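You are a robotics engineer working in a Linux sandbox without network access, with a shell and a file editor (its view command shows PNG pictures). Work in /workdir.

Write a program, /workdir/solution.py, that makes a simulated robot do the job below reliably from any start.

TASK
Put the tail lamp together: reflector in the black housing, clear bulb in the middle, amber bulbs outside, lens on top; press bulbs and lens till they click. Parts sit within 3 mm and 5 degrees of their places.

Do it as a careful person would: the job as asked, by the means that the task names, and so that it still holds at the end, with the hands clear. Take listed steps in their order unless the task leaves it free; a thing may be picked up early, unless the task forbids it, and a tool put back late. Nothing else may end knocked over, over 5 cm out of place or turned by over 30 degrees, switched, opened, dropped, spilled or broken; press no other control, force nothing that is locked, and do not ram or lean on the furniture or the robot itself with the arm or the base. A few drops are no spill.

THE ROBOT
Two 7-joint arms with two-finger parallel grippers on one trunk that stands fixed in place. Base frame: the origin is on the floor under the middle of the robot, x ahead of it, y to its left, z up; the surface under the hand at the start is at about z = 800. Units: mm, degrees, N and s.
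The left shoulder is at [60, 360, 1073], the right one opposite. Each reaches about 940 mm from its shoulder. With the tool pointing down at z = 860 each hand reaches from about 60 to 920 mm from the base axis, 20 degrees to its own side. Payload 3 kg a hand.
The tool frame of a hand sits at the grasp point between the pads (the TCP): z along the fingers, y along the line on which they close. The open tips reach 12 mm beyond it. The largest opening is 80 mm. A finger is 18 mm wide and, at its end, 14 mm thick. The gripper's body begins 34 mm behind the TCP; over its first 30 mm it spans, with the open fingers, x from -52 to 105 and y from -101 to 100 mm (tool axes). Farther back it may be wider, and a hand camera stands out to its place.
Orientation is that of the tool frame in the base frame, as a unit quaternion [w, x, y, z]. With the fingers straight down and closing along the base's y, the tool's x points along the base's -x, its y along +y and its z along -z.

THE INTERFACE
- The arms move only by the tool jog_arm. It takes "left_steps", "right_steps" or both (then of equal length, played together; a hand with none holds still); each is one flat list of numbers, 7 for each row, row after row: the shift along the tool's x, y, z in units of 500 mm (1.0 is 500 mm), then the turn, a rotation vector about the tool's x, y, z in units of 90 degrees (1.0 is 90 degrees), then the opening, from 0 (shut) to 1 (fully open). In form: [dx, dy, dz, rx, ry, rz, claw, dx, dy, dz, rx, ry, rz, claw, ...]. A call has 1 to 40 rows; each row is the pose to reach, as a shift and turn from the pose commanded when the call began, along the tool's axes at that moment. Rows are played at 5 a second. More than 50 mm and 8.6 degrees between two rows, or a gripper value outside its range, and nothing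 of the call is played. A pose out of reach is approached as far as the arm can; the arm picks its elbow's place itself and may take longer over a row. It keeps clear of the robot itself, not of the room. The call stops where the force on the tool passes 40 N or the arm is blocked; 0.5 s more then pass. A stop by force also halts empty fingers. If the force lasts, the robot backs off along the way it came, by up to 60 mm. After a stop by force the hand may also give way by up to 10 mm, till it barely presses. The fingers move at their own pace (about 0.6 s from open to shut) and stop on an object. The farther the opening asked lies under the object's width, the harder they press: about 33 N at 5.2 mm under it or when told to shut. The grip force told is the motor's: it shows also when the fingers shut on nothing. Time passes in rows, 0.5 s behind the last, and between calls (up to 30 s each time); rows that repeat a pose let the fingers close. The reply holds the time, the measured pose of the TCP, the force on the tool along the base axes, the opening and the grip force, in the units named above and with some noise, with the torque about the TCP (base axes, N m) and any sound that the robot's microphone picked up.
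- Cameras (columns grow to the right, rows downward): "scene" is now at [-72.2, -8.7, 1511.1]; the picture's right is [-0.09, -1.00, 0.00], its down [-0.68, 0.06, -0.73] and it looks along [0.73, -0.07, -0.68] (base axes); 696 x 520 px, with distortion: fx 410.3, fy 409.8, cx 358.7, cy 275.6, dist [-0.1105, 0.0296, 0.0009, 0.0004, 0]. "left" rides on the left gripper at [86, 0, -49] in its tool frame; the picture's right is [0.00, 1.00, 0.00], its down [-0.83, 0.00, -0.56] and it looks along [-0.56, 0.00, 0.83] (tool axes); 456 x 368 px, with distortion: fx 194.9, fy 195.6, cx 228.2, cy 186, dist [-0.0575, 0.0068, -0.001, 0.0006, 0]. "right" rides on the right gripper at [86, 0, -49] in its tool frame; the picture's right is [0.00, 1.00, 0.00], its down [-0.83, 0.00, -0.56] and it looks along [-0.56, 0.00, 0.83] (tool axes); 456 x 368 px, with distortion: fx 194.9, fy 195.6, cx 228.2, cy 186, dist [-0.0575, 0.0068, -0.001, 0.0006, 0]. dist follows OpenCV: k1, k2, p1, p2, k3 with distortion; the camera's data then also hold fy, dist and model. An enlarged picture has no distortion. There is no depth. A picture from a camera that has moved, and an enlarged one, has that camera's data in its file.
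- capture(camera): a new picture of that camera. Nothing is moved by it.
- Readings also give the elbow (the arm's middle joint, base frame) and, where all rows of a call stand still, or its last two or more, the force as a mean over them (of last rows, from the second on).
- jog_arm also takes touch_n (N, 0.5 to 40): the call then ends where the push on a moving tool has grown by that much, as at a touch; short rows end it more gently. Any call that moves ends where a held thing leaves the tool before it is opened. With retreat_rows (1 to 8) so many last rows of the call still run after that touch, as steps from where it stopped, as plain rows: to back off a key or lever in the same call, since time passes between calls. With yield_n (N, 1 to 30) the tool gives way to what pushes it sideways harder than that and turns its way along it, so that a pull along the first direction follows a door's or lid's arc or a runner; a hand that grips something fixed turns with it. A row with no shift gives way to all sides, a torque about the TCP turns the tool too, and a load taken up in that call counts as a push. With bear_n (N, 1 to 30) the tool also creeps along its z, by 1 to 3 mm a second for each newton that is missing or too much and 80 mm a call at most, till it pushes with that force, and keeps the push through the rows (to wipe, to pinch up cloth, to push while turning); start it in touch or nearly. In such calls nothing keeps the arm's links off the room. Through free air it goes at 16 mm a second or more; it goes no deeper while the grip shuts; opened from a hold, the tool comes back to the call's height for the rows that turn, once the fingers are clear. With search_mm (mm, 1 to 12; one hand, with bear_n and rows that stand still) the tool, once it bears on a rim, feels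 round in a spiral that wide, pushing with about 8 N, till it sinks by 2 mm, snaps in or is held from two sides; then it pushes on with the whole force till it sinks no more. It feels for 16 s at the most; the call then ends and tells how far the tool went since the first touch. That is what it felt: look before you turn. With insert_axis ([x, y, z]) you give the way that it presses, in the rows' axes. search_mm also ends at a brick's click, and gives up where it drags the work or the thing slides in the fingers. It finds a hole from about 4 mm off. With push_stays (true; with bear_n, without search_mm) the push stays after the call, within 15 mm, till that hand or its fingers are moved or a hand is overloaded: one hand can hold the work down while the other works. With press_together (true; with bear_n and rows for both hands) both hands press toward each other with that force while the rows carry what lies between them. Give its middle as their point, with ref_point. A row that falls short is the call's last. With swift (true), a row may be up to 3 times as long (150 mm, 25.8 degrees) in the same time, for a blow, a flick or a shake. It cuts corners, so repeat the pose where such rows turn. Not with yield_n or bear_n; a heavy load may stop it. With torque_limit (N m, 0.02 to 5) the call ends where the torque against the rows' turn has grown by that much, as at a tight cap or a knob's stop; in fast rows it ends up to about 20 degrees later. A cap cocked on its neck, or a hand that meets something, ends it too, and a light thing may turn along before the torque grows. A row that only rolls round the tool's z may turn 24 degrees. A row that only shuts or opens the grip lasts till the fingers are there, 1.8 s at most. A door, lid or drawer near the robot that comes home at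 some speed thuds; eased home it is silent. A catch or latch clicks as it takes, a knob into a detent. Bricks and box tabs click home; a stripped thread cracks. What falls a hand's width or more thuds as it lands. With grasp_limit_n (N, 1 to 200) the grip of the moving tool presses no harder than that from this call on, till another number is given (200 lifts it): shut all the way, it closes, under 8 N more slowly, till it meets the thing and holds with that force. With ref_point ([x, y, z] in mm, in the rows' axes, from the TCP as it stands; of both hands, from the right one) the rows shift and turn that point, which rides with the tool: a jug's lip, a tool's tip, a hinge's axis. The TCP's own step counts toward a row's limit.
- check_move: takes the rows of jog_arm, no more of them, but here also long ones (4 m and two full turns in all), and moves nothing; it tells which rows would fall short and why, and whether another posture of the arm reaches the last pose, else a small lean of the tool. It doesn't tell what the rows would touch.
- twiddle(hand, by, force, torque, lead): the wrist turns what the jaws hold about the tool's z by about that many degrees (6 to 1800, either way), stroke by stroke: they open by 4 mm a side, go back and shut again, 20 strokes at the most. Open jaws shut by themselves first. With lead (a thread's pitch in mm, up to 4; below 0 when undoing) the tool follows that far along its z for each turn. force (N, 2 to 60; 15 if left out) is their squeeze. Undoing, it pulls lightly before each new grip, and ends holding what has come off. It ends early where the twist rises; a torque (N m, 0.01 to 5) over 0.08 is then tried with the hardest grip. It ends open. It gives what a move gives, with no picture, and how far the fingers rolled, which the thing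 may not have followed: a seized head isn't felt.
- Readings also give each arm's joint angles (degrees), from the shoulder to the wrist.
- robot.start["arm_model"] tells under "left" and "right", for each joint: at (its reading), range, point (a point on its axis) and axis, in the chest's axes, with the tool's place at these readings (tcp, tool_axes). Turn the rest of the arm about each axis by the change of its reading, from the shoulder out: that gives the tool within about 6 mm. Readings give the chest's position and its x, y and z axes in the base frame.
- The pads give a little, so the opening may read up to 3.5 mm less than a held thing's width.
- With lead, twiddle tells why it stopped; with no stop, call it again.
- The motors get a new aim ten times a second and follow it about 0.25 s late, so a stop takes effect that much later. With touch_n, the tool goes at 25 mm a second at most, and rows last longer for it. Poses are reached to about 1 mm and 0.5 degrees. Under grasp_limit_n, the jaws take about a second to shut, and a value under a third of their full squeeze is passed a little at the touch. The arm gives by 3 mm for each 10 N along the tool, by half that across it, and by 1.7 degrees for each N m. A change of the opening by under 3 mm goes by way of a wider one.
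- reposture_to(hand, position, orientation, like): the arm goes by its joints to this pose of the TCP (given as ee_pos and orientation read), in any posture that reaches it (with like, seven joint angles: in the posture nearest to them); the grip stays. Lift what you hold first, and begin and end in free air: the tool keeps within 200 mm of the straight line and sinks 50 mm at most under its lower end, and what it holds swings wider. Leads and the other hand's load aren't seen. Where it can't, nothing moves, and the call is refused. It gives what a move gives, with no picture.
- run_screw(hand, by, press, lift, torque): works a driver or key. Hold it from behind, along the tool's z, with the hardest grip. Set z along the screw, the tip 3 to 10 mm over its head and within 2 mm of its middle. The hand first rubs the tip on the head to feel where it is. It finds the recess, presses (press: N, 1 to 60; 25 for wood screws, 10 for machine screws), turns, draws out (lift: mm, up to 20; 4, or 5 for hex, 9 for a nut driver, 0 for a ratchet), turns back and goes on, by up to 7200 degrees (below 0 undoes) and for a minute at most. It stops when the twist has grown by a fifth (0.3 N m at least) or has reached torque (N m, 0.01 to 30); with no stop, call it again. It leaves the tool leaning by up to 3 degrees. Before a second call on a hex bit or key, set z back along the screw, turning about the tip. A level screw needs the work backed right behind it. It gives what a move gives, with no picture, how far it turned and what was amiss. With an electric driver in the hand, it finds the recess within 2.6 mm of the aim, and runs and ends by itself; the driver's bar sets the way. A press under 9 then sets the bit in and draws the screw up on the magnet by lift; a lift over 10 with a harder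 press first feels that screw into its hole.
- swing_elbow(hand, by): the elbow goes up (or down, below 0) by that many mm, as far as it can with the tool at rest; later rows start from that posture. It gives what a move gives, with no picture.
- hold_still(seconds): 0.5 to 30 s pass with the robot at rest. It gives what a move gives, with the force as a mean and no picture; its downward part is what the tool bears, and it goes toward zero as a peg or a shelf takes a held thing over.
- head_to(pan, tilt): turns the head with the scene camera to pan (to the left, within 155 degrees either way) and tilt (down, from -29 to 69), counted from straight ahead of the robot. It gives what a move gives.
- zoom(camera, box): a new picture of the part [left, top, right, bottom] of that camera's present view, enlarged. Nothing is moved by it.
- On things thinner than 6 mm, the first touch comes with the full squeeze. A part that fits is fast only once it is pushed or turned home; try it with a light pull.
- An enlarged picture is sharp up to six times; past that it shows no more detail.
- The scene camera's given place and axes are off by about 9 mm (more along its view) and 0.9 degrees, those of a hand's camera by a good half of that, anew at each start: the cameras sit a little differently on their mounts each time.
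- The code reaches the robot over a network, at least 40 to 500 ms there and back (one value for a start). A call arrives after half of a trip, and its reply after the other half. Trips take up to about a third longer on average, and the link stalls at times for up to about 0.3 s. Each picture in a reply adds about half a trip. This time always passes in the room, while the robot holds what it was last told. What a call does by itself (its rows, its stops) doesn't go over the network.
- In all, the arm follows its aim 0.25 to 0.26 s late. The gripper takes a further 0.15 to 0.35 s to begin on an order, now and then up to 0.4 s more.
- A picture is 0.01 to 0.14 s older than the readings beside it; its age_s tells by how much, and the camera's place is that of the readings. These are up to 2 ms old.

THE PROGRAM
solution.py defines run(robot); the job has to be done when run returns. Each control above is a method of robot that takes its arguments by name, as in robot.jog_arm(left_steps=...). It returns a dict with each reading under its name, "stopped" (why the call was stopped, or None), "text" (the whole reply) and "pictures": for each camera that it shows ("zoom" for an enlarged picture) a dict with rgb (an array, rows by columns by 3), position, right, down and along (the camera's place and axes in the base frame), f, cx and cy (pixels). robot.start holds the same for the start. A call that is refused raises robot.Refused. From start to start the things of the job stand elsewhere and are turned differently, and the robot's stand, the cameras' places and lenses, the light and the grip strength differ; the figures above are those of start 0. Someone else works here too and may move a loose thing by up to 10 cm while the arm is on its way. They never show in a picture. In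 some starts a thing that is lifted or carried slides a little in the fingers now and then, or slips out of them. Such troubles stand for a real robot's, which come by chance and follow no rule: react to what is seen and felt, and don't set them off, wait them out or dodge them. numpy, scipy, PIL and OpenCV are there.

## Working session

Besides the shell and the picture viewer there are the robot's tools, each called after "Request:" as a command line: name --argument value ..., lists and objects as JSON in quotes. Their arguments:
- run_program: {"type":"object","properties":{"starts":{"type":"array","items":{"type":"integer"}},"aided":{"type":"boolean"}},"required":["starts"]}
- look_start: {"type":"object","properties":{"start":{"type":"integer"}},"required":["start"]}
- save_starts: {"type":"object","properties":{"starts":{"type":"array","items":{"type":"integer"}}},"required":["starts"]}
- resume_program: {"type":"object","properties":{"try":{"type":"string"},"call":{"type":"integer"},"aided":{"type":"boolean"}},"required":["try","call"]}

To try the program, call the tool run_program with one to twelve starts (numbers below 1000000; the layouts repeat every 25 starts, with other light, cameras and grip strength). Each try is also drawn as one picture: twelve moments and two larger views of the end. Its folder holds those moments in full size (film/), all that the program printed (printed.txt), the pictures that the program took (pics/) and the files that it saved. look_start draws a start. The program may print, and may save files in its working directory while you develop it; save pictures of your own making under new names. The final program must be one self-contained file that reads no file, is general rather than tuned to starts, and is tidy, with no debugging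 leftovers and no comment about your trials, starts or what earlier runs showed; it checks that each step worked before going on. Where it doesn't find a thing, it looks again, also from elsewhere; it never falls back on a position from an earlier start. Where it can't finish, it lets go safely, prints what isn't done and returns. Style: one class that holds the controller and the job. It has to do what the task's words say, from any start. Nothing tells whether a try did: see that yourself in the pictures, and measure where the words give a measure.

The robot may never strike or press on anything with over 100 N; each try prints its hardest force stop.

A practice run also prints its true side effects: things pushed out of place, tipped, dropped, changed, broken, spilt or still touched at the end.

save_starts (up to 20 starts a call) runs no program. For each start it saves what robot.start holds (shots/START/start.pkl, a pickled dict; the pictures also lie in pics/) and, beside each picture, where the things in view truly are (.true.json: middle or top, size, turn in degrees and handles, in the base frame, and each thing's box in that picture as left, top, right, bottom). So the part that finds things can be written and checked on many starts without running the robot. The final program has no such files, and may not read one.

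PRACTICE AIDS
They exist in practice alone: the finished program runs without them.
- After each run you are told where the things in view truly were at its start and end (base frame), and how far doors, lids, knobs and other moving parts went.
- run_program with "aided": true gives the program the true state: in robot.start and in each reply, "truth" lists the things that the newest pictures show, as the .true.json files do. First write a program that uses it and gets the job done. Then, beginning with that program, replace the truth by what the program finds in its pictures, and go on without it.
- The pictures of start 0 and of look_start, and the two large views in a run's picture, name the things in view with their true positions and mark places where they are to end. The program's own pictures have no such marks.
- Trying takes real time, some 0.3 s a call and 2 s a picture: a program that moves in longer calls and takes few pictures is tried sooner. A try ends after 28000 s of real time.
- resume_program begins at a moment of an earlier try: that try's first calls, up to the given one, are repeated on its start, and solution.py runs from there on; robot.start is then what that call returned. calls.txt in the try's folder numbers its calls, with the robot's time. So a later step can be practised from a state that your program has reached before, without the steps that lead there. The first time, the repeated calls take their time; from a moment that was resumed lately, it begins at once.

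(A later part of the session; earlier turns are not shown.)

View /tmp/all.png

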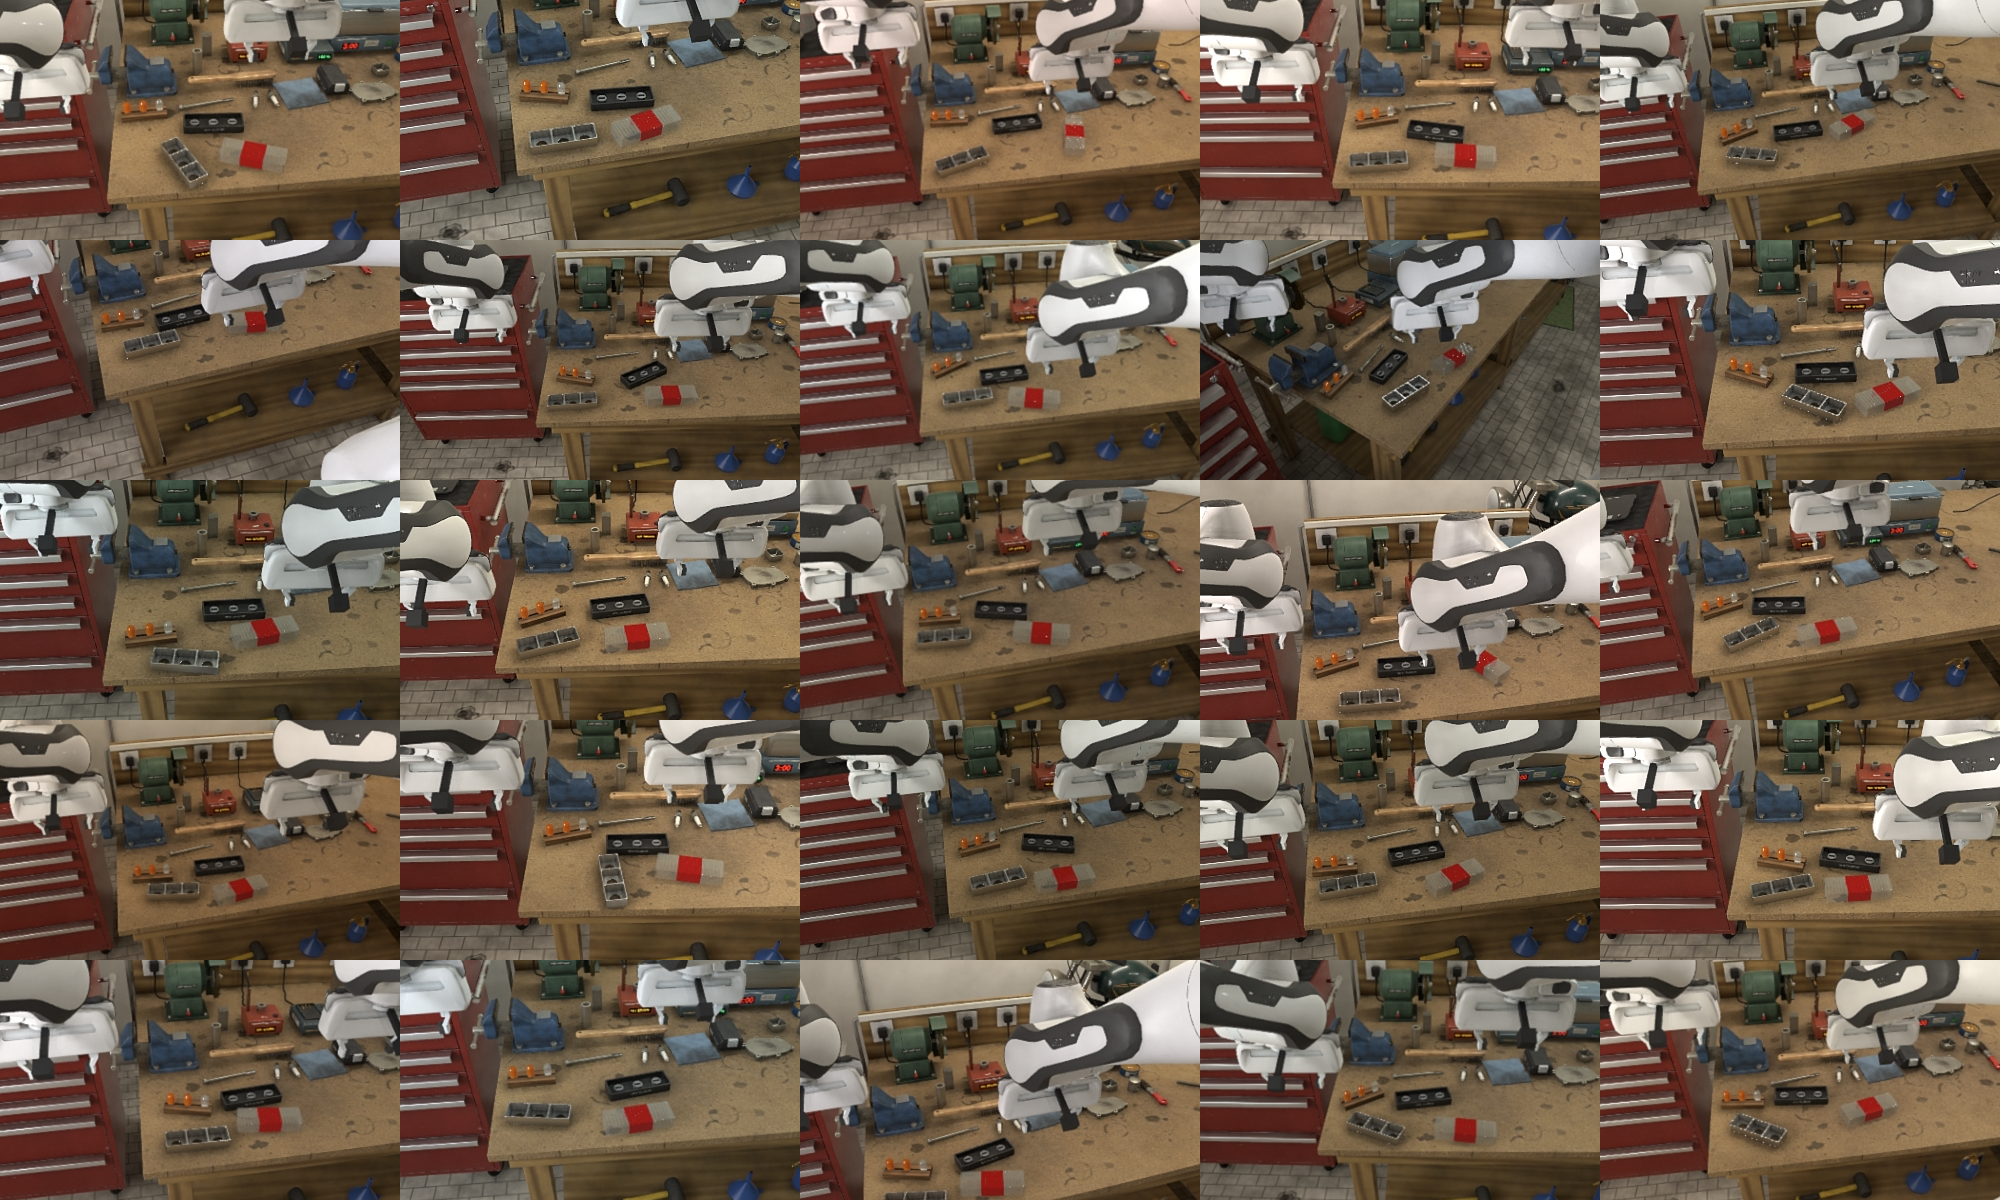

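```bash
cd /workdir; cat > base.py <<'E'
import numpy as np, cv2, pickle, os, time
from scipy.spatial.transform import Rotation as Rot

def down(yaw, pitch=0.0):
    return (Rot.from_euler('z', yaw, degrees=True) * Rot.from_euler('y', 180 + pitch, degrees=True)).as_matrix()

class Base:
    def __init__(s, robot):
        s.r = robot; s.last = robot.start
        s.claw = {h: min(1, s.last[h+'_opening']/80) for h in ('left','right')}
        s.cmd = {h: s.pose(h) for h in ('left','right')}
        s.n = 0
    def pose(s, h):
        q = s.last[h+'_orientation']
        return np.array(s.last[h+'_ee_pos'], float), Rot.from_quat([q[1],q[2],q[3],q[0]]).as_matrix()
    def rows(s, h, p, R, claw, step, hold):
        p0, R0 = s.cmd[h]
        d = R0.T @ (np.asarray(p, float) - p0); w = Rot.from_matrix(R0.T @ R).as_rotvec(degrees=True)
        n = int(max(1, np.ceil(np.linalg.norm(d)/step), np.ceil(np.linalg.norm(w)/8)))
        out = []
        for i in list(range(1, n+1)) + [n]*hold:
            out += [*(d*i/n/500), *(w*i/n/90), claw]
        return [float(x) for x in out]
    def go(s, h, p=None, R=None, claw=None, step=40, hold=1, **kw):
        p = s.cmd[h][0] if p is None else np.asarray(p, float)
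        R = s.cmd[h][1] if R is None else R
        if claw is not None: s.claw[h] = claw
        s.last = s.r.jog_arm(**{h+'_steps': s.rows(h, p, R, s.claw[h], step, hold)}, **kw)
        s.cmd[h] = (p, R)
        if s.last['stopped'] or 'bear_n' in kw: s.cmd[h] = s.pose(h)
        L = s.last
        print('go', h, p.round(1), kw, '->', L[h+'_ee_pos'], 'F', L[h+'_wrist_force'], 'M', L[h+'_moment'], 'op', L[h+'_opening'], L[h+'_finger_force'], L['stopped'], {k: v for k, v in L.items() if k not in s.r.start and k!='truth'}, list(L['pictures']))
        return s.last
    def truth(s, name):
        return [t for t in s.r.start['truth'] if t['name'] == name]
    def save(s, name, rep):
        pickle.dump(rep, open(name+'.pkl','wb'))
E
cat base.py > solution.py; cat >> solution.py <<'E'

def run(robot):
    b = Base(robot)
    print(os.getcwd(), type(robot.start['truth']))
    for name, tag in [('tail lamp housing','h'),('lamp reflector','r'),('tail lamp lens','l'),('amber bulb','b')]:
        t = b.truth(name)[0]
        c = np.array(t['centre']); yaw = (t['yaw']+90+90)%180-90
        for k,(pitch,dist) in enumerate([(34,170),(-10,170)]):
            R = down(yaw, pitch)
            al = R @ np.array([-0.562,0,0.827])
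            p = c - dist*al - R@np.array([86,0,-49])
            if k==0: b.go('right', [p[0],p[1],1000], R)
            rep = b.go('right', p, R)
            if k==0 and tag=='h': print(rep['text'])
            rep = robot.zoom(camera='right', box=[114,92,342,276])
            if k==0 and tag=='h': print(rep['text'], {k:(v.shape if k=='rgb' else v) for k,v in rep['pictures']['zoom'].items()})
            b.save(f'{tag}{k}', rep)
        b.go('right', [p[0],p[1],1000], R)
E
```

```text
(no output)
```

Request:
run_program --starts '[0]' --aided true

```text
start 0: the program ran to its end; ended at 30 s after 24 calls; force stops 0; side effects: none; picture: runs/004_start0/film.png
truly, at the start (base frame, mm): tail lamp housing middle [746.0, -118.0, 812.0], turned -94.0 degrees; lamp reflector middle [610.0, -29.0, 813.0], turned -155.0 degrees; amber bulb middle [812.0, 66.0, 830.0], turned -88.0 degrees; clear bulb middle [813.0, 22.0, 830.0], turned -88.0 degrees; amber bulb middle [810.0, 110.0, 830.0], turned -88.0 degrees; tail lamp lens middle [612.0, -200.0, 815.0], turned -112.0 degrees; bulb block middle [812.0, 66.0, 809.0], turned -88.0 degrees; used spark plug middle [840.0, -251.0, 810.0], turned -102.0 degrees; new spark plug middle [840.0, -303.0, 810.0], turned -82.0 degrees; long engine bolt middle [839.0, -110.0, 808.0], turned -80.0 degrees
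truly, at the end (base frame, mm): tail lamp housing middle [746.0, -118.0, 812.0], turned -94.0 degrees; lamp reflector middle [610.0, -29.0, 813.0], turned -155.0 degrees; amber bulb middle [812.0, 66.0, 830.0], turned -88.0 degrees; clear bulb middle [813.0, 22.0, 830.0], turned -88.0 degrees; amber bulb middle [810.0, 110.0, 830.0], turned -88.0 degrees; tail lamp lens middle [612.0, -200.0, 815.0], turned -112.0 degrees; bulb block middle [812.0, 66.0, 809.0], turned -88.0 degrees; long engine bolt middle [839.0, -110.0, 808.0], turned -80.0 degrees; used spark plug middle [840.0, -251.0, 810.0], turned -102.0 degrees; vice jaw middle [950.0, 144.0, 868.0], slid to 36.0 (shut 0.0, open 60.0); vice handle middle [950.0, 153.0, 852.0], turned to 3240.0 degrees (shut 0.0, open 5400.0); new spark plug middle [840.0, -303.0, 810.0], turned -82.0 degrees; wire brush middle [930.0, -200.0, 820.0], turned -87.0 degrees; drive boss middle [1020.0, -100.0, 837.0], turned -90.0 degrees
truly, parts that move: vice jaw slides from 0 (shut) to 60 (open) mm: 36 at the start, 36 to 36 on the way, 36 at the end; contact arm of the spark plug tester turns from 0 (shut) to 108 (open) degrees: 108 at the start, 108 to 108 on the way, 108 at the end; vice handle turns from 0 (shut) to 5400 (open) degrees: 3240 at the start, 3240 to 3240 on the way, 3240 at the end; spark plug tester button slides from 0 (shut) to 3 (open) mm: -0 at the start, -0 to -0 on the way, -0 at the end; battery pack latch turns from 0 (shut) to 14 (open) degrees: -0 at the start, -0 to -0 on the way, -0 at the end
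1000. ] {} -> [563.8, -98.7, 1009.2] F [0.6, -0.2, 0.2] M [0.01, 0.05, 0.0] op 79.7 0.1 None {"right joints allow a turn about the tool's z of": [60.0, -260.0]} []
go right [628.3 -68.2 894.3] {} -> [579.8, -99.7, 904.3] F [0.5, 0.0, -0.5] M [-0.02, 0.0, -0.04] op 79.7 0.0 None {"right joints allow a turn about the tool's z of": [70.0, -320.0]} []
go right [599.3  -6.1 901.5] {} -> [549.2, -35.4, 905.9] F [0.0, 0.8, 0.5] M [-0.03, -0.02, 0.0] op 79.7 0.1 None {"right joints allow a turn about the tool's z of": [50.0, -340.0]} []
go right [ 599.3   -6.1 1000. ] {} -> [534.1, -35.3, 1005.0] F [0.5, 0.0, -0.2] M [0.01, 0.0, 0.0] op 79.7 0.0 None {"right joints allow a turn about the tool's z of": [0.0, -320.0]} []
go right [ 652.2 -216.2 1000. ] {} -> [590.2, -245.2, 1016.4] F [0.2, -0.1, -0.3] M [0.04, 0.02, 0.01] op 79.7 0.1 None {"right joints allow a turn about the tool's z of": [100.0, -230.0]} []
go right [ 652.2 -216.2  896.3] {} -> [607.6, -245.2, 914.6] F [0.1, 0.5, 0.3] M [-0.02, 0.0, 0.0] op 79.7 0.0 None {"right joints allow a turn about the tool's z of": [110.0, -230.0]} []
go right [ 588.5 -190.5  903.5] {} -> [542.3, -221.1, 909.3] F [0.3, -0.4, -0.2] M [0.04, 0.02, 0.02] op 79.7 0.1 None {"right joints allow a turn about the tool's z of": [120.0, -270.0]} []
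go right [ 588.5 -190.5 1000. ] {} -> [524.0, -220.1, 1005.1] F [-0.1, 0.5, -0.3] M [0.0, -0.04, 0.0] op 79.7 0.1 None {"right joints allow a turn about the tool's z of": [60.0, -290.0]} []
go right [ 855.3   67.5 1000. ] {} -> [716.2, -25.7, 1037.6] F [0.9, -0.3, 0.3] M [0.02, 0.01, 0.0] op 79.7 0.0 None {'right hand out of reach, approached as far as the arm can': 'row 8 (row 8: the arm is stretched; short by 22.0 mm and 3.0 degrees)', "right joints allow a turn about the tool's z of": [90.0, -240.0]} []
go right [855.3  67.5 911.3] {} -> [731.6, -29.6, 992.0] F [-0.1, 0.2, -0.5] M [0.0, 0.02, 0.04] op 79.7 0.1 None {'right hand out of reach, approached as far as the arm can': 'row 2 (row 2: the arm is stretched; short by 10.0 mm and 0.0 degrees)', "right joints allow a turn about the tool's z of": [90.0, -240.0]} []
go right [786.7  65.1 918.5] {} -> [667.3, -24.8, 972.6] F [-0.8, 0.3, -0.3] M [0.02, 0.0, -0.01] op 79.7 0.1 None {"right joints allow a turn about the tool's z of": [120.0, -280.0]} []
go right [ 786.7   65.1 1000. ] {} -> [637.1, -22.8, 1045.1] F [1.0, -0.6, 0.7] M [0.01, -0.02, 0.0] op 79.7 0.1 None {"right joints allow a turn about the tool's z of": [120.0, -270.0]} []
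```

```bash
cd /workdir; ls -R runs/004_start0 | head -70; head -c 5000 runs/004_start0/printed.txt; cat runs/004_start0/calls.txt | cut -c1-200 | head -8
```

```text
runs/004_start0:
b0.pkl
b1.pkl
calls.txt
film
film.png
h0.pkl
h1.pkl
l0.pkl
l1.pkl
pics
printed.txt
r0.pkl
r1.pkl
solution.py

runs/004_start0/film:
00_0s.png
01_6s.png
02_6s.png
03_11s.png
04_11s.png
05_17s.png
06_17s.png
07_24s.png
08_24s.png
09_29s.png
10_29s.png
11_30s.png

runs/004_start0/pics:
000_left.json
000_left.png
000_right.json
000_right.png
000_scene.json
000_scene.png
003_zoom.json
003_zoom.png
006_zoom.json
006_zoom.png
011_zoom.json
011_zoom.png
013_zoom.json
013_zoom.png
018_zoom.json
018_zoom.png
020_zoom.json
020_zoom.png
025_zoom.json
025_zoom.png
027_zoom.json
027_zoom.png
/workdir/runs/004_start0 <class 'list'>
go right [ 789.2 -121.  1000. ] {} -> [723.3, -147.1, 1035.6] F [0.2, 0.3, -2.5] M [0.0, 0.11, 0.04] op 79.7 0.0 None {'right hand out of reach, approached as far as the arm can': 'row 6 (row 6: the arm is stretched; short by 10.0 mm and 1.0 degrees)', "right joints allow a turn about the tool's z of": [100.0, -230.0]} []
go right [ 789.2 -121.   893.3] {} -> [738.0, -147.5, 932.1] F [0.2, 0.0, -0.1] M [-0.05, 0.0, -0.04] op 79.7 0.0 None {"right joints allow a turn about the tool's z of": [100.0, -240.0]} []
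time_s: 3.4
left_ee_pos: [515.9, 226.9, 1073.9]
left_orientation: [0.0, 0.0, 1.0, 0.0]
left_wrist_force: [-0.4, 0.0, 0.3]
left_moment: [0.02, 0.0, -0.01]
left_opening: 80.0
left_finger_force: 0.1
left_joint angles: [9.0, -12.5, 7.0, 132.1, 1.7, 60.4, 14.9]
left_elbow: [69.1, 347.8, 1400.7]
right_ee_pos: [738.0, -147.5, 932.1]
right_orientation: [-0.213, 0.025, 0.977, 0.009]
right_wrist_force: [0.2, 0.0, -0.1]
right_moment: [-0.05, 0.0, -0.04]
right_opening: 79.7
right_finger_force: 0.0
right_joint angles: [12.5, 62.2, 6.3, 39.0, 2.8, 102.0, 19.5]
right_elbow: [367.2, -284.9, 1148.6]
right joints allow a turn about the tool's z of: [100.0, -240.0]
chest position: [-0.1, 0.1, 1073.1]
chest axes: [[1.0, 0.0, 0.0], [0.0, 1.0, 0.0], [0.0, 0.0, 1.0]]
head pan, tilt: [-5.4, 43.0]
1.93 times; it has an f, cx and cy of its own {'position': array([ 680.6, -145.5, 1012.7]), 'right': array([0.0536, 0.9985, 0.0052]), 'down': array([ 0.9844, -0.0538,  0.1675]), 'along': array([ 0.1675, -0.0039, -0.9859]), 'f': 376.9, 'cx': 228.6, 'cy': 189.8, 'age_s': 0.029, 'rgb': (373, 456, 3)}
go right [ 720.8 -116.2  900.5] {} -> [671.9, -144.7, 926.6] F [0.1, -0.5, -0.2] M [-0.02, 0.02, 0.01] op 79.7 0.1 None {"right joints allow a turn about the tool's z of": [130.0, -270.0]} []
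go right [ 720.8 -116.2 1000. ] {} -> [654.5, -144.8, 1026.8] F [1.0, -0.1, 0.0] M [0.0, -0.02, 0.01] op 79.7 0.1 None {"right joints allow a turn about the tool's z of": [90.0, -250.0]} []
go right [ 628.3  -68.2 1000. ] {} -> [563.8, -98.7, 1009.2] F [0.6, -0.2, 0.2] M [0.01, 0.05, 0.0] op 79.7 0.1 None {"right joints allow a turn about the tool's z of": [60.0, -260.0]} []
go right [628.3 -68.2 894.3] {} -> [579.8, -99.7, 904.3] F [0.5, 0.0, -0.5] M [-0.02, 0.0, -0.04] op 79.7 0.0 None {"right joints allow a turn about the tool's z of": [70.0, -320.0]} []
go right [599.3  -6.1 901.5] {} -> [549.2, -35.4, 905.9] F [0.0, 0.8, 0.5] M [-0.03, -0.02, 0.0] op 79.7 0.1 None {"right joints allow a turn about the tool's z of": [50.0, -340.0]} []
go right [ 599.3   -6.1 1000. ] {} -> [534.1, -35.3, 1005.0] F [0.5, 0.0, -0.2] M [0.01, 0.0, 0.0] op 79.7 0.0 None {"right joints allow a turn about the tool's z of": [0.0, -320.0]} []
go right [ 652.2 -216.2 1000. ] {} -> [590.2, -245.2, 1016.4] F [0.2, -0.1, -0.3] M [0.04, 0.02, 0.01] op 79.7 0.1 None {"right joints allow a turn about the tool's z of": [100.0, -230.0]} []
go right [ 652.2 -216.2  896.3] {} -> [607.6, -245.2, 914.6] F [0.1, 0.5, 0.3] M [-0.02, 0.0, 0.0] op 79.7 0.0 None {"right joints allow a turn about the tool's z of": [110.0, -230.0]} []
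go right [ 588.5 -190.5  903.5] {} -> [542.3, -221.1, 909.3] F [0.3, -0.4, -0.2] M [0.04, 0.02, 0.02] op 79.7 0.1 None {"right joints allow a turn about the tool's z of": [120.0, -270.0]} []
go right [ 588.5 -190.5 1000. ] {} -> [524.0, -220.1, 1005.1] F [-0.1, 0.5, -0.3] M [0.0, -0.04, 0.0] op 79.7 0.1 None {"right joints allow a turn about the tool's z of": [60.0, -290.0]} []
go right [ 855.3   67.5 1000. ] {} -> [716.2, -25.7, 1037.6] F [0.9, -0.3, 0.3] M [0.02, 0.01, 0.0] op 79.7 0.0 None {'right hand out of reach, approached as far as the arm can': 'row 8 (row 8: the arm is stretched; short by 22.0 mm and 3.0 degrees)', "right joints allow a turn about the tool's z of": [90.0, -240.0]} []
go right [855.3  67.5 911.3] {} -> [731.6, -29.6, 992.0] F [-0.1, 0.2, -0.5] M [0.0, 0.02, 0.04] op 79.7 0.1 None {'right hand out of reach, approached as far as the arm can': 'row 2 (row 2: the arm is stretched; short by 10.0 mm and 0.0 degrees)', "right joints allow a turn about the tool's z of": [90.0, -240.0]} []
go right [786.7  65.1 918.5] {} -> [667.3, -24.8, 972.6] F [-0.8, 0.3, -0.3] M [0.02, 0.0, -0.01] op 79.7 0.1 None {"right joints allow a turn about the tool's z of": [120.0, -280.0]} []
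go right [ 786.7   65.1 1000. ] {} -> [637.1, -22.8, 1045.1] F [1.0, -0.6, 0.7] M [0.01, -0.02, 0.0] op 79.7 0.1 None {"right joints allow a turn about the tool's z of": [120.0, -270.0]} []
1 2.0 s jog_arm
2 3.4 s jog_arm
3 3.4 s zoom
4 5.6 s jog_arm
5 5.6 s zoom
6 7.0 s jog_arm
7 9.8 s jog_arm
8 11.2 s jog_arm
```

View /workdir/runs/004_start0/film.png

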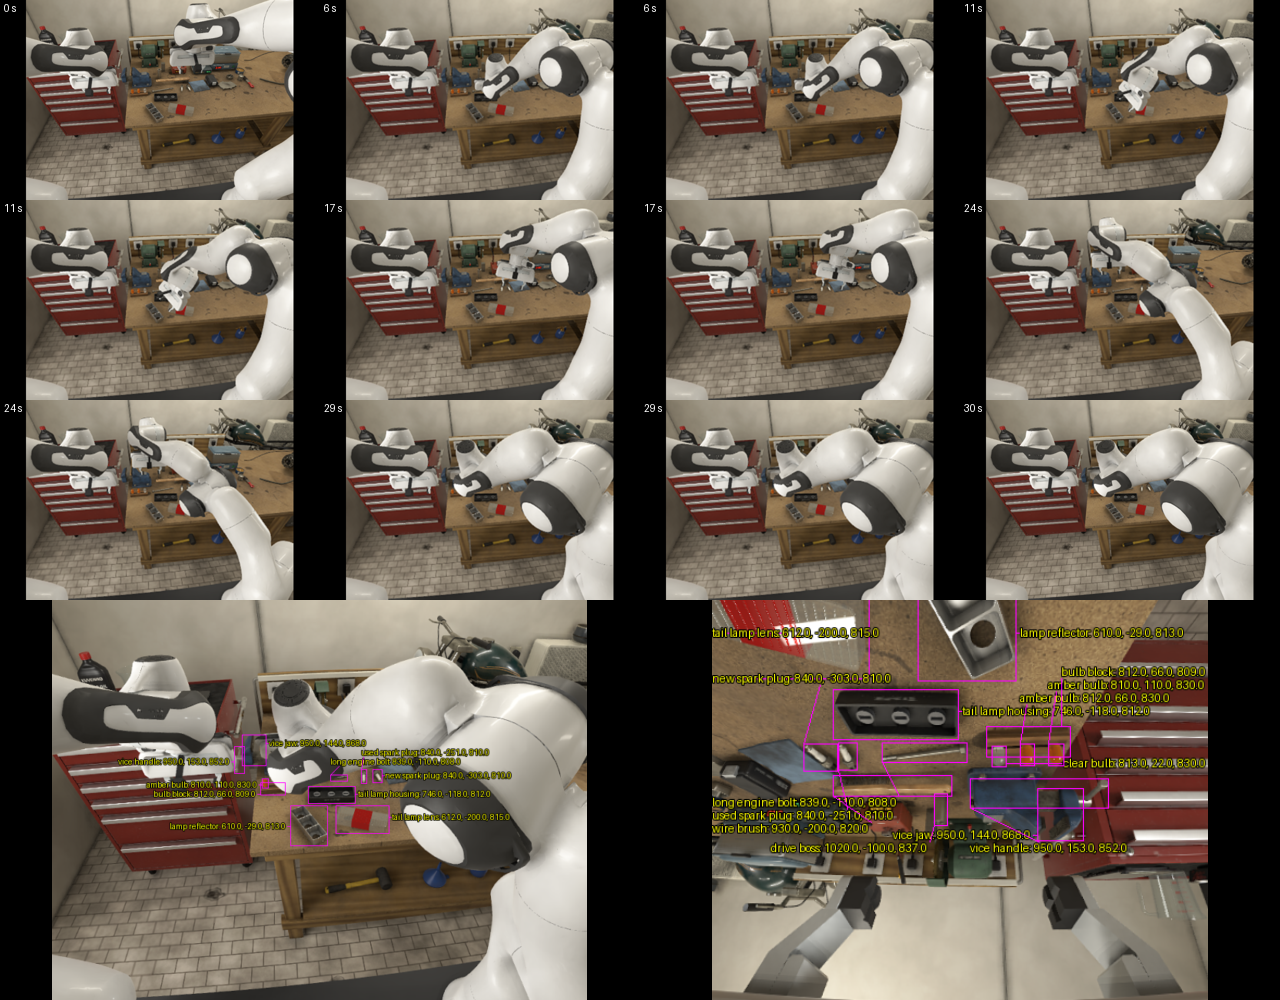

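```bash
cd /workdir; python3 -c "
import cv2,numpy as np,glob
fs=sorted(glob.glob('runs/004_start0/pics/*zoom.png'))
ims=[cv2.resize(cv2.imread(f),(456,372)) for f in fs]
cv2.imwrite('/tmp/a.png',np.vstack([np.hstack(ims[0::2]),np.hstack(ims[1::2])]))
"
```

```text
(no output)
```

View /tmp/a.png

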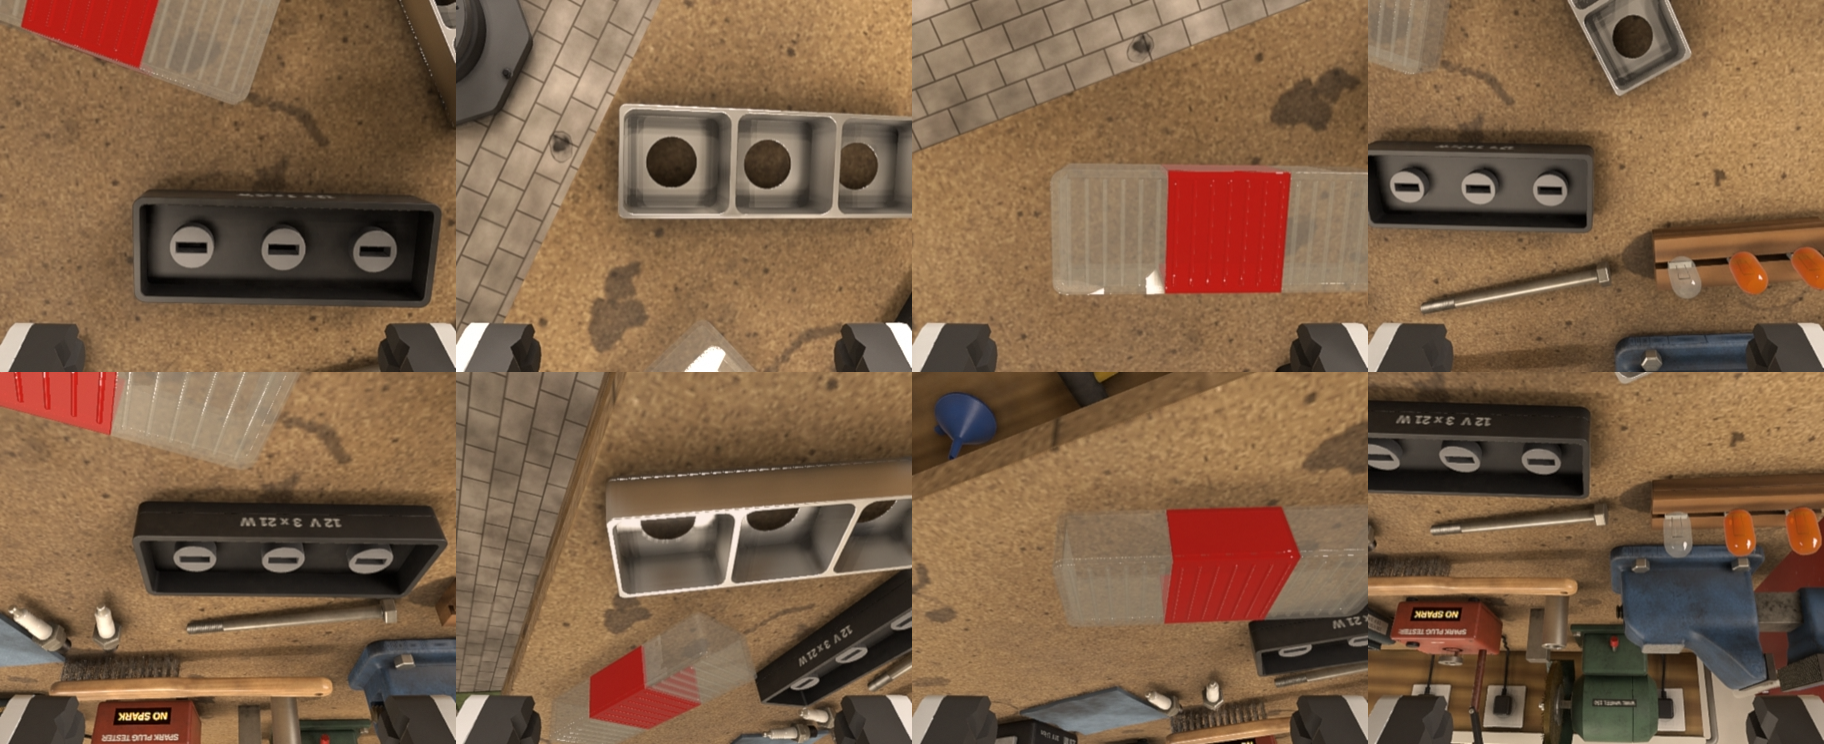

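```bash
cd /workdir; cat > base.py <<'E'
import numpy as np, cv2, pickle, os, time
from scipy.spatial.transform import Rotation as Rot
CAM = np.array([86., 0, -49]); LOOK = np.array([-0.562, 0, 0.827])
def down(yaw, pitch=0.0):
    "pitch>0: fingers lean away from the camera side (outward)"
    return (Rot.from_euler('z', yaw, degrees=True) * Rot.from_euler('y', 180 - pitch, degrees=True)).as_matrix()
def wrap(a, m=180): return (a + m/2) % m - m/2
class Base:
    def __init__(s, robot):
        s.r = robot; s.last = robot.start
        s.claw = {h: min(1, s.last[h+'_opening']/80) for h in ('left','right')}
    def pose(s, h):
        q = s.last[h+'_orientation']
        return np.array(s.last[h+'_ee_pos'], float), Rot.from_quat([q[1],q[2],q[3],q[0]]).as_matrix()
    def rows(s, h, p, R, claw, step, hold):
        p0, R0 = s.pose(h)
        d = R0.T @ (np.asarray(p, float) - p0); w = Rot.from_matrix(R0.T @ R).as_rotvec(degrees=True)
        n = int(max(1, np.ceil(np.linalg.norm(d)/step), np.ceil(np.linalg.norm(w)/8)))
        out = []
        for i in list(range(1, n+1)) + [n]*hold:
            out += [*(d*i/n/500), *(w*i/n/90), claw]
        return [float(x) for x in out]
    def log(s, h, tag):
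        L = s.last
        print(f"{L['time_s']:.1f}", tag, '->', L[h+'_ee_pos'], 'F', L[h+'_wrist_force'], 'M', L[h+'_moment'], 'op', L[h+'_opening'], L[h+'_finger_force'], 'q4', L[h+'_joint angles'][3], L['stopped'] or '', {k: v for k, v in L.items() if k not in KEYS and 'allow a turn' not in k} or '')
    def go(s, h, p=None, R=None, claw=None, step=40, hold=1, **kw):
        p = s.pose(h)[0] if p is None else np.asarray(p, float)
        R = s.pose(h)[1] if R is None else R
        if claw is not None: s.claw[h] = claw
        s.last = s.r.jog_arm(**{h+'_steps': s.rows(h, p, R, s.claw[h], step, hold)}, **kw)
        s.log(h, f"{h[0]} {p.round(1)} e={np.linalg.norm(Rot.from_matrix(R.T@s.pose(h)[1]).as_rotvec(degrees=True)):.2f} {kw or ''}")
        return s.last
    def rel(s, h, d=(0,0,0), claw=None, n=1, hold=1, **kw):
        if claw is not None: s.claw[h] = claw
        v = s.pose(h)[1].T @ np.array(d, float) / 500
        rows = []
        for i in list(range(1, n+1)) + [n]*hold: rows += [*(v*i/n), 0, 0, 0, s.claw[h]]
        s.last = s.r.jog_arm(**{h+'_steps': [float(x) for x in rows]}, **kw)
        s.log(h, f"{h[0]} rel {d} {kw or ''}")
    def truth(s, name):
        return [t for t in s.r.start['truth'] if t['name'] == name]
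    def save(s, name, rep):
        pickle.dump(rep, open(name+'.pkl','wb'))
    def aim(s, h, c, R, dist):
        return s.go(h, np.array(c) - dist*(R@LOOK) - R@CAM, R)
    def zoom(s, h, name, k=2, at=(228,184)):
        rep = s.r.zoom(camera=h, box=[int(at[0]-228/k), int(at[1]-184/k), int(at[0]+228/k), int(at[1]+184/k)])
        s.save(name, rep); cv2.imwrite(name+'.png', rep['pictures']['zoom']['rgb'][..., ::-1]); return rep
    def cap(s, h, name):
        rep = s.r.capture(camera=h); s.save(name, rep); cv2.imwrite(name+'.png', rep['pictures'][h]['rgb'][..., ::-1]); return rep
KEYS = {'stopped','text','time_s','pictures','truth','chest position','chest axes','head pan, tilt'} | {h+'_'+k for h in ('left','right') for k in ('ee_pos','orientation','wrist_force','moment','opening','finger_force','joint angles','elbow')}
E
cat base.py > solution.py; cat >> solution.py <<'E'

def run(robot):
    b = Base(robot)
    t = b.truth('tail lamp housing')[0]; c = np.array(t['centre']); y = wrap(t['yaw']+90)
    for k,(yaw,pitch,dist) in enumerate([(0,0,230),(0,-25,170),(50,-10,170),(100,-10,170),(-50,-10,170),(0,25,170)]):
        b.aim('right', c, down(y+yaw,pitch), dist)
        b.cap('right', f'c{k}'); b.zoom('right', f'h{k}', 2)
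        if k==1:
            b.zoom('right', 'hz', 6); b.zoom('right', 'hz2', 6, (228+70,184))
        if k==5:
            b.zoom('right', 'hz3', 6); b.zoom('right', 'hz4', 6, (228+70,184))
    t = b.truth('lamp reflector')[0]; c = np.array(t['centre']); y = wrap(t['yaw']+90)
    b.aim('right', c, down(0,0), 250)
    for k,(yaw,pitch,dist) in enumerate([(0,-34,170),(0,25,170),(90,-10,170)]):
        b.aim('right', c, down(y+yaw,pitch), dist)
        b.zoom('right', f'r{k}', 2)
        if k<2: b.zoom('right', f'rz{k}', 5, (228+55,184))
    t = b.truth('tail lamp lens')[0]; c = np.array(t['centre']); y = wrap(t['yaw']+90)
    for k,(yaw,pitch,dist) in enumerate([(0,-34,170),(0,25,170),(90,-10,170)]):
        b.aim('right', c, down(y+yaw,pitch), dist)
        b.zoom('right', f'l{k}', 2)
    b.go('right', [500,-300,1000], down(0))
    t = b.truth('bulb block')[0]; c = np.array(t['centre'])+[0,0,15]; y = wrap(t['yaw']+90)
    for k,(yaw,pitch,dist) in enumerate([(0,0,170),(0,30,190),(-60,10,170)]):
        b.aim('left', c, down(y+yaw,pitch), dist)
        b.zoom('left', f'b{k}', 2.5)
        if k==1: b.zoom('left', f'bz', 6, (228-20,184))
E
```

```text
(no output)
```

Request:
run_program --starts '[0]' --aided true

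```text
start 0: the program ran to its end; ended at 45 s after 45 calls; force stops 0; side effects: none; picture: runs/005_start0/film.png
truly, at the start (base frame, mm): tail lamp housing middle [746.0, -118.0, 812.0], turned -94.0 degrees; lamp reflector middle [610.0, -29.0, 813.0], turned -155.0 degrees; amber bulb middle [812.0, 66.0, 830.0], turned -88.0 degrees; clear bulb middle [813.0, 22.0, 830.0], turned -88.0 degrees; amber bulb middle [810.0, 110.0, 830.0], turned -88.0 degrees; tail lamp lens middle [612.0, -200.0, 815.0], turned -112.0 degrees; bulb block middle [812.0, 66.0, 809.0], turned -88.0 degrees; used spark plug middle [840.0, -251.0, 810.0], turned -102.0 degrees; new spark plug middle [840.0, -303.0, 810.0], turned -82.0 degrees; long engine bolt middle [839.0, -110.0, 808.0], turned -80.0 degrees
truly, at the end (base frame, mm): tail lamp housing middle [746.0, -118.0, 812.0], turned -94.0 degrees; lamp reflector middle [610.0, -29.0, 813.0], turned -155.0 degrees; amber bulb middle [812.0, 66.0, 830.0], turned -88.0 degrees; clear bulb middle [813.0, 22.0, 830.0], turned -88.0 degrees; amber bulb middle [810.0, 110.0, 830.0], turned -88.0 degrees; tail lamp lens middle [612.0, -200.0, 815.0], turned -112.0 degrees; bulb block middle [812.0, 66.0, 809.0], turned -88.0 degrees; vice jaw middle [950.0, 144.0, 868.0], slid to 36.0 (shut 0.0, open 60.0); vice handle middle [950.0, 153.0, 852.0], turned to 3240.0 degrees (shut 0.0, open 5400.0); long engine bolt middle [839.0, -110.0, 808.0], turned -80.0 degrees; drive boss middle [1020.0, -100.0, 837.0], turned -90.0 degrees; wire brush middle [930.0, -200.0, 820.0], turned -87.0 degrees; used spark plug middle [840.0, -251.0, 810.0], turned -102.0 degrees; new spark plug middle [840.0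, -303.0, 810.0], turned -82.0 degrees; square steel bar offcut middle [1120.0, -140.0, 837.0], turned -90.0 degrees; blue rag middle [866.0, -392.0, 803.0], its own corners [[794.0, -336.0, 803.0], [814.0, -464.0, 803.0], [940.0, -448.0, 805.0], [921.0, -320.0, 804.0]], 100% lying open
truly, parts that move: vice jaw slides from 0 (shut) to 60 (open) mm: 36 at the start, 36 to 36 on the way, 36 at the end; vice handle turns from 0 (shut) to 5400 (open) degrees: 3240 at the start, 3240 to 3240 on the way, 3240 at the end; spark plug tester button slides from 0 (shut) to 3 (open) mm: -0 at the start, -0 to -0 on the way, -0 at the end; battery pack latch turns from 0 (shut) to 14 (open) degrees: -0 at the start, -0 to -0 on the way, -0 at the end
2.2 r [ 702.8 -115.   953.2] e=0.01  -> [704.0, -115.6, 951.4] F [0.1, -0.1, -1.1] M [-0.01, 0.0, -0.02] op 79.7 0.0 q4 92.0  
4.0 r [ 776.  -120.1  899. ] e=6.12  -> [756.8, -118.6, 913.0] F [-0.3, 0.6, 0.1] M [0.0, 0.0, 0.01] op 79.7 0.2 q4 32.2  {'right hand out of reach, approached as far as the arm can': 'row 4 (row 4: the arm is stretched; short by 21.0 mm and 6.0 degrees)'}
6.5 r [ 750.5 -113.3  903.9] e=0.24  -> [750.1, -113.5, 904.0] F [-0.5, -0.6, 0.1] M [0.02, 0.0, -0.02] op 79.7 0.0 q4 64.4  
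9.0 r [ 745.3 -111.5  903.9] e=0.11  -> [746.6, -112.0, 904.9] F [-0.2, -0.1, 0.1] M [0.04, -0.01, 0.0] op 79.7 0.0 q4 75.9  
13.8 r [ 749.8 -123.3  903.9] e=0.27  -> [748.9, -122.4, 903.2] F [0.4, 1.2, 0.1] M [-0.02, -0.01, 0.0] op 79.7 0.0 q4 76.2  
16.3 r [ 698.8 -114.7  891. ] e=0.50  -> [700.0, -114.1, 891.1] F [0.6, -0.4, 0.3] M [0.01, 0.0, 0.01] op 79.7 0.1 q4 112.4  
18.5 r [555.5 -29.  970.8] e=0.47  -> [554.2, -27.7, 969.5] F [0.5, -0.1, -1.1] M [-0.03, 0.0, 0.0] op 79.7 0.1 q4 115.2  
21.2 r [628.3 -68.2 894.3] e=0.25  -> [630.3, -70.7, 895.5] F [0.9, 0.1, 0.0] M [0.02, 0.0, -0.01] op 79.7 0.0 q4 103.1  
23.6 r [590.   13.9 892. ] e=4.74  -> [592.8, 7.8, 894.8] F [0.9, 0.8, 0.3] M [-0.05, -0.01, 0.01] op 79.7 0.1 q4 100.3  {'right hand out of reach, approached as far as the arm can': 'row 8 (row 8: the arm would meet the other arm; short by 7.0 mm and 5.0 degrees)'}
26.9 r [615.9 -26.2 904.9] e=0.56  -> [615.5, -27.3, 903.3] F [0.5, 0.3, -0.1] M [0.03, -0.04, -0.02] op 79.7 0.1 q4 94.9  
29.3 r [ 652.2 -216.2  896.3] e=0.20  -> [649.9, -214.9, 896.1] F [0.6, 0.1, -0.8] M [0.01, 0.02, 0.03] op 79.7 0.2 q4 84.6  
31.8 r [ 568.1 -182.3  894. ] e=0.21  -> [568.6, -180.7, 896.3] F [0.8, 0.1, -0.9] M [0.01, 0.0, 0.0] op 79.7 0.1 q4 137.9  
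35.1 r [ 614.4 -194.   906.9] e=0.04  -> [615.4, -195.2, 904.3] F [-0.3, -0.5, -0.2] M [0.01, -0.02, 0.0] op 79.7 0.1 q4 115.2  
37.7 r [ 500. -300. 1000.] e=0.11  -> [500.3, -300.8, 1000.7] F [-0.8, 0.5, -0.8] M [0.02, -0.01, 0.02] op 79.7 0.0 q4 143.6  
40.6 l [802.5  65.7 915.6] e=0.13  -> [802.7, 63.9, 916.5] F [0.9, -0.5, -0.3] M [-0.02, 0.02, -0.01] op 80.0 0.1 q4 41.7  
42.4 l [740.   63.5 907.3] e=0.11  -> [737.5, 65.1, 905.3] F [-0.1, 0.4, -1.2] M [0.01, 0.0, -0.01] op 80.0 0.0 q4 101.5  
45.0 l [798.6  87.5 912.5] e=0.19  -> [800.9, 88.2, 915.3] F [-0.1, -0.3, 0.3] M [-0.02, 0.02, 0.02] op 80.0 0.1 q4 67.0
```

```bash
cd /workdir; cat > mont.py <<'E'
import cv2,numpy as np,sys
def mont(fs,cols=4,out='/tmp/a.png',size=(456,368)):
    ims=[cv2.resize(cv2.imread(f) if isinstance(f,str) else f,size,interpolation=cv2.INTER_AREA) for f in fs]
    while len(ims)%cols: ims.append(ims[0]*0)
    cv2.imwrite(out,np.vstack([np.hstack(ims[i:i+cols]) for i in range(0,len(ims),cols)]))
if __name__=='__main__':
    mont([sys.argv[1]+'/'+n+'.png' for n in sys.argv[3:]],int(sys.argv[2]))
E
python3 mont.py runs/005_start0 4 c0 h1 hz2 hz4 r0 rz0 rz1 r2 l1 b0 b2 bz
```

```text
(no output)
```

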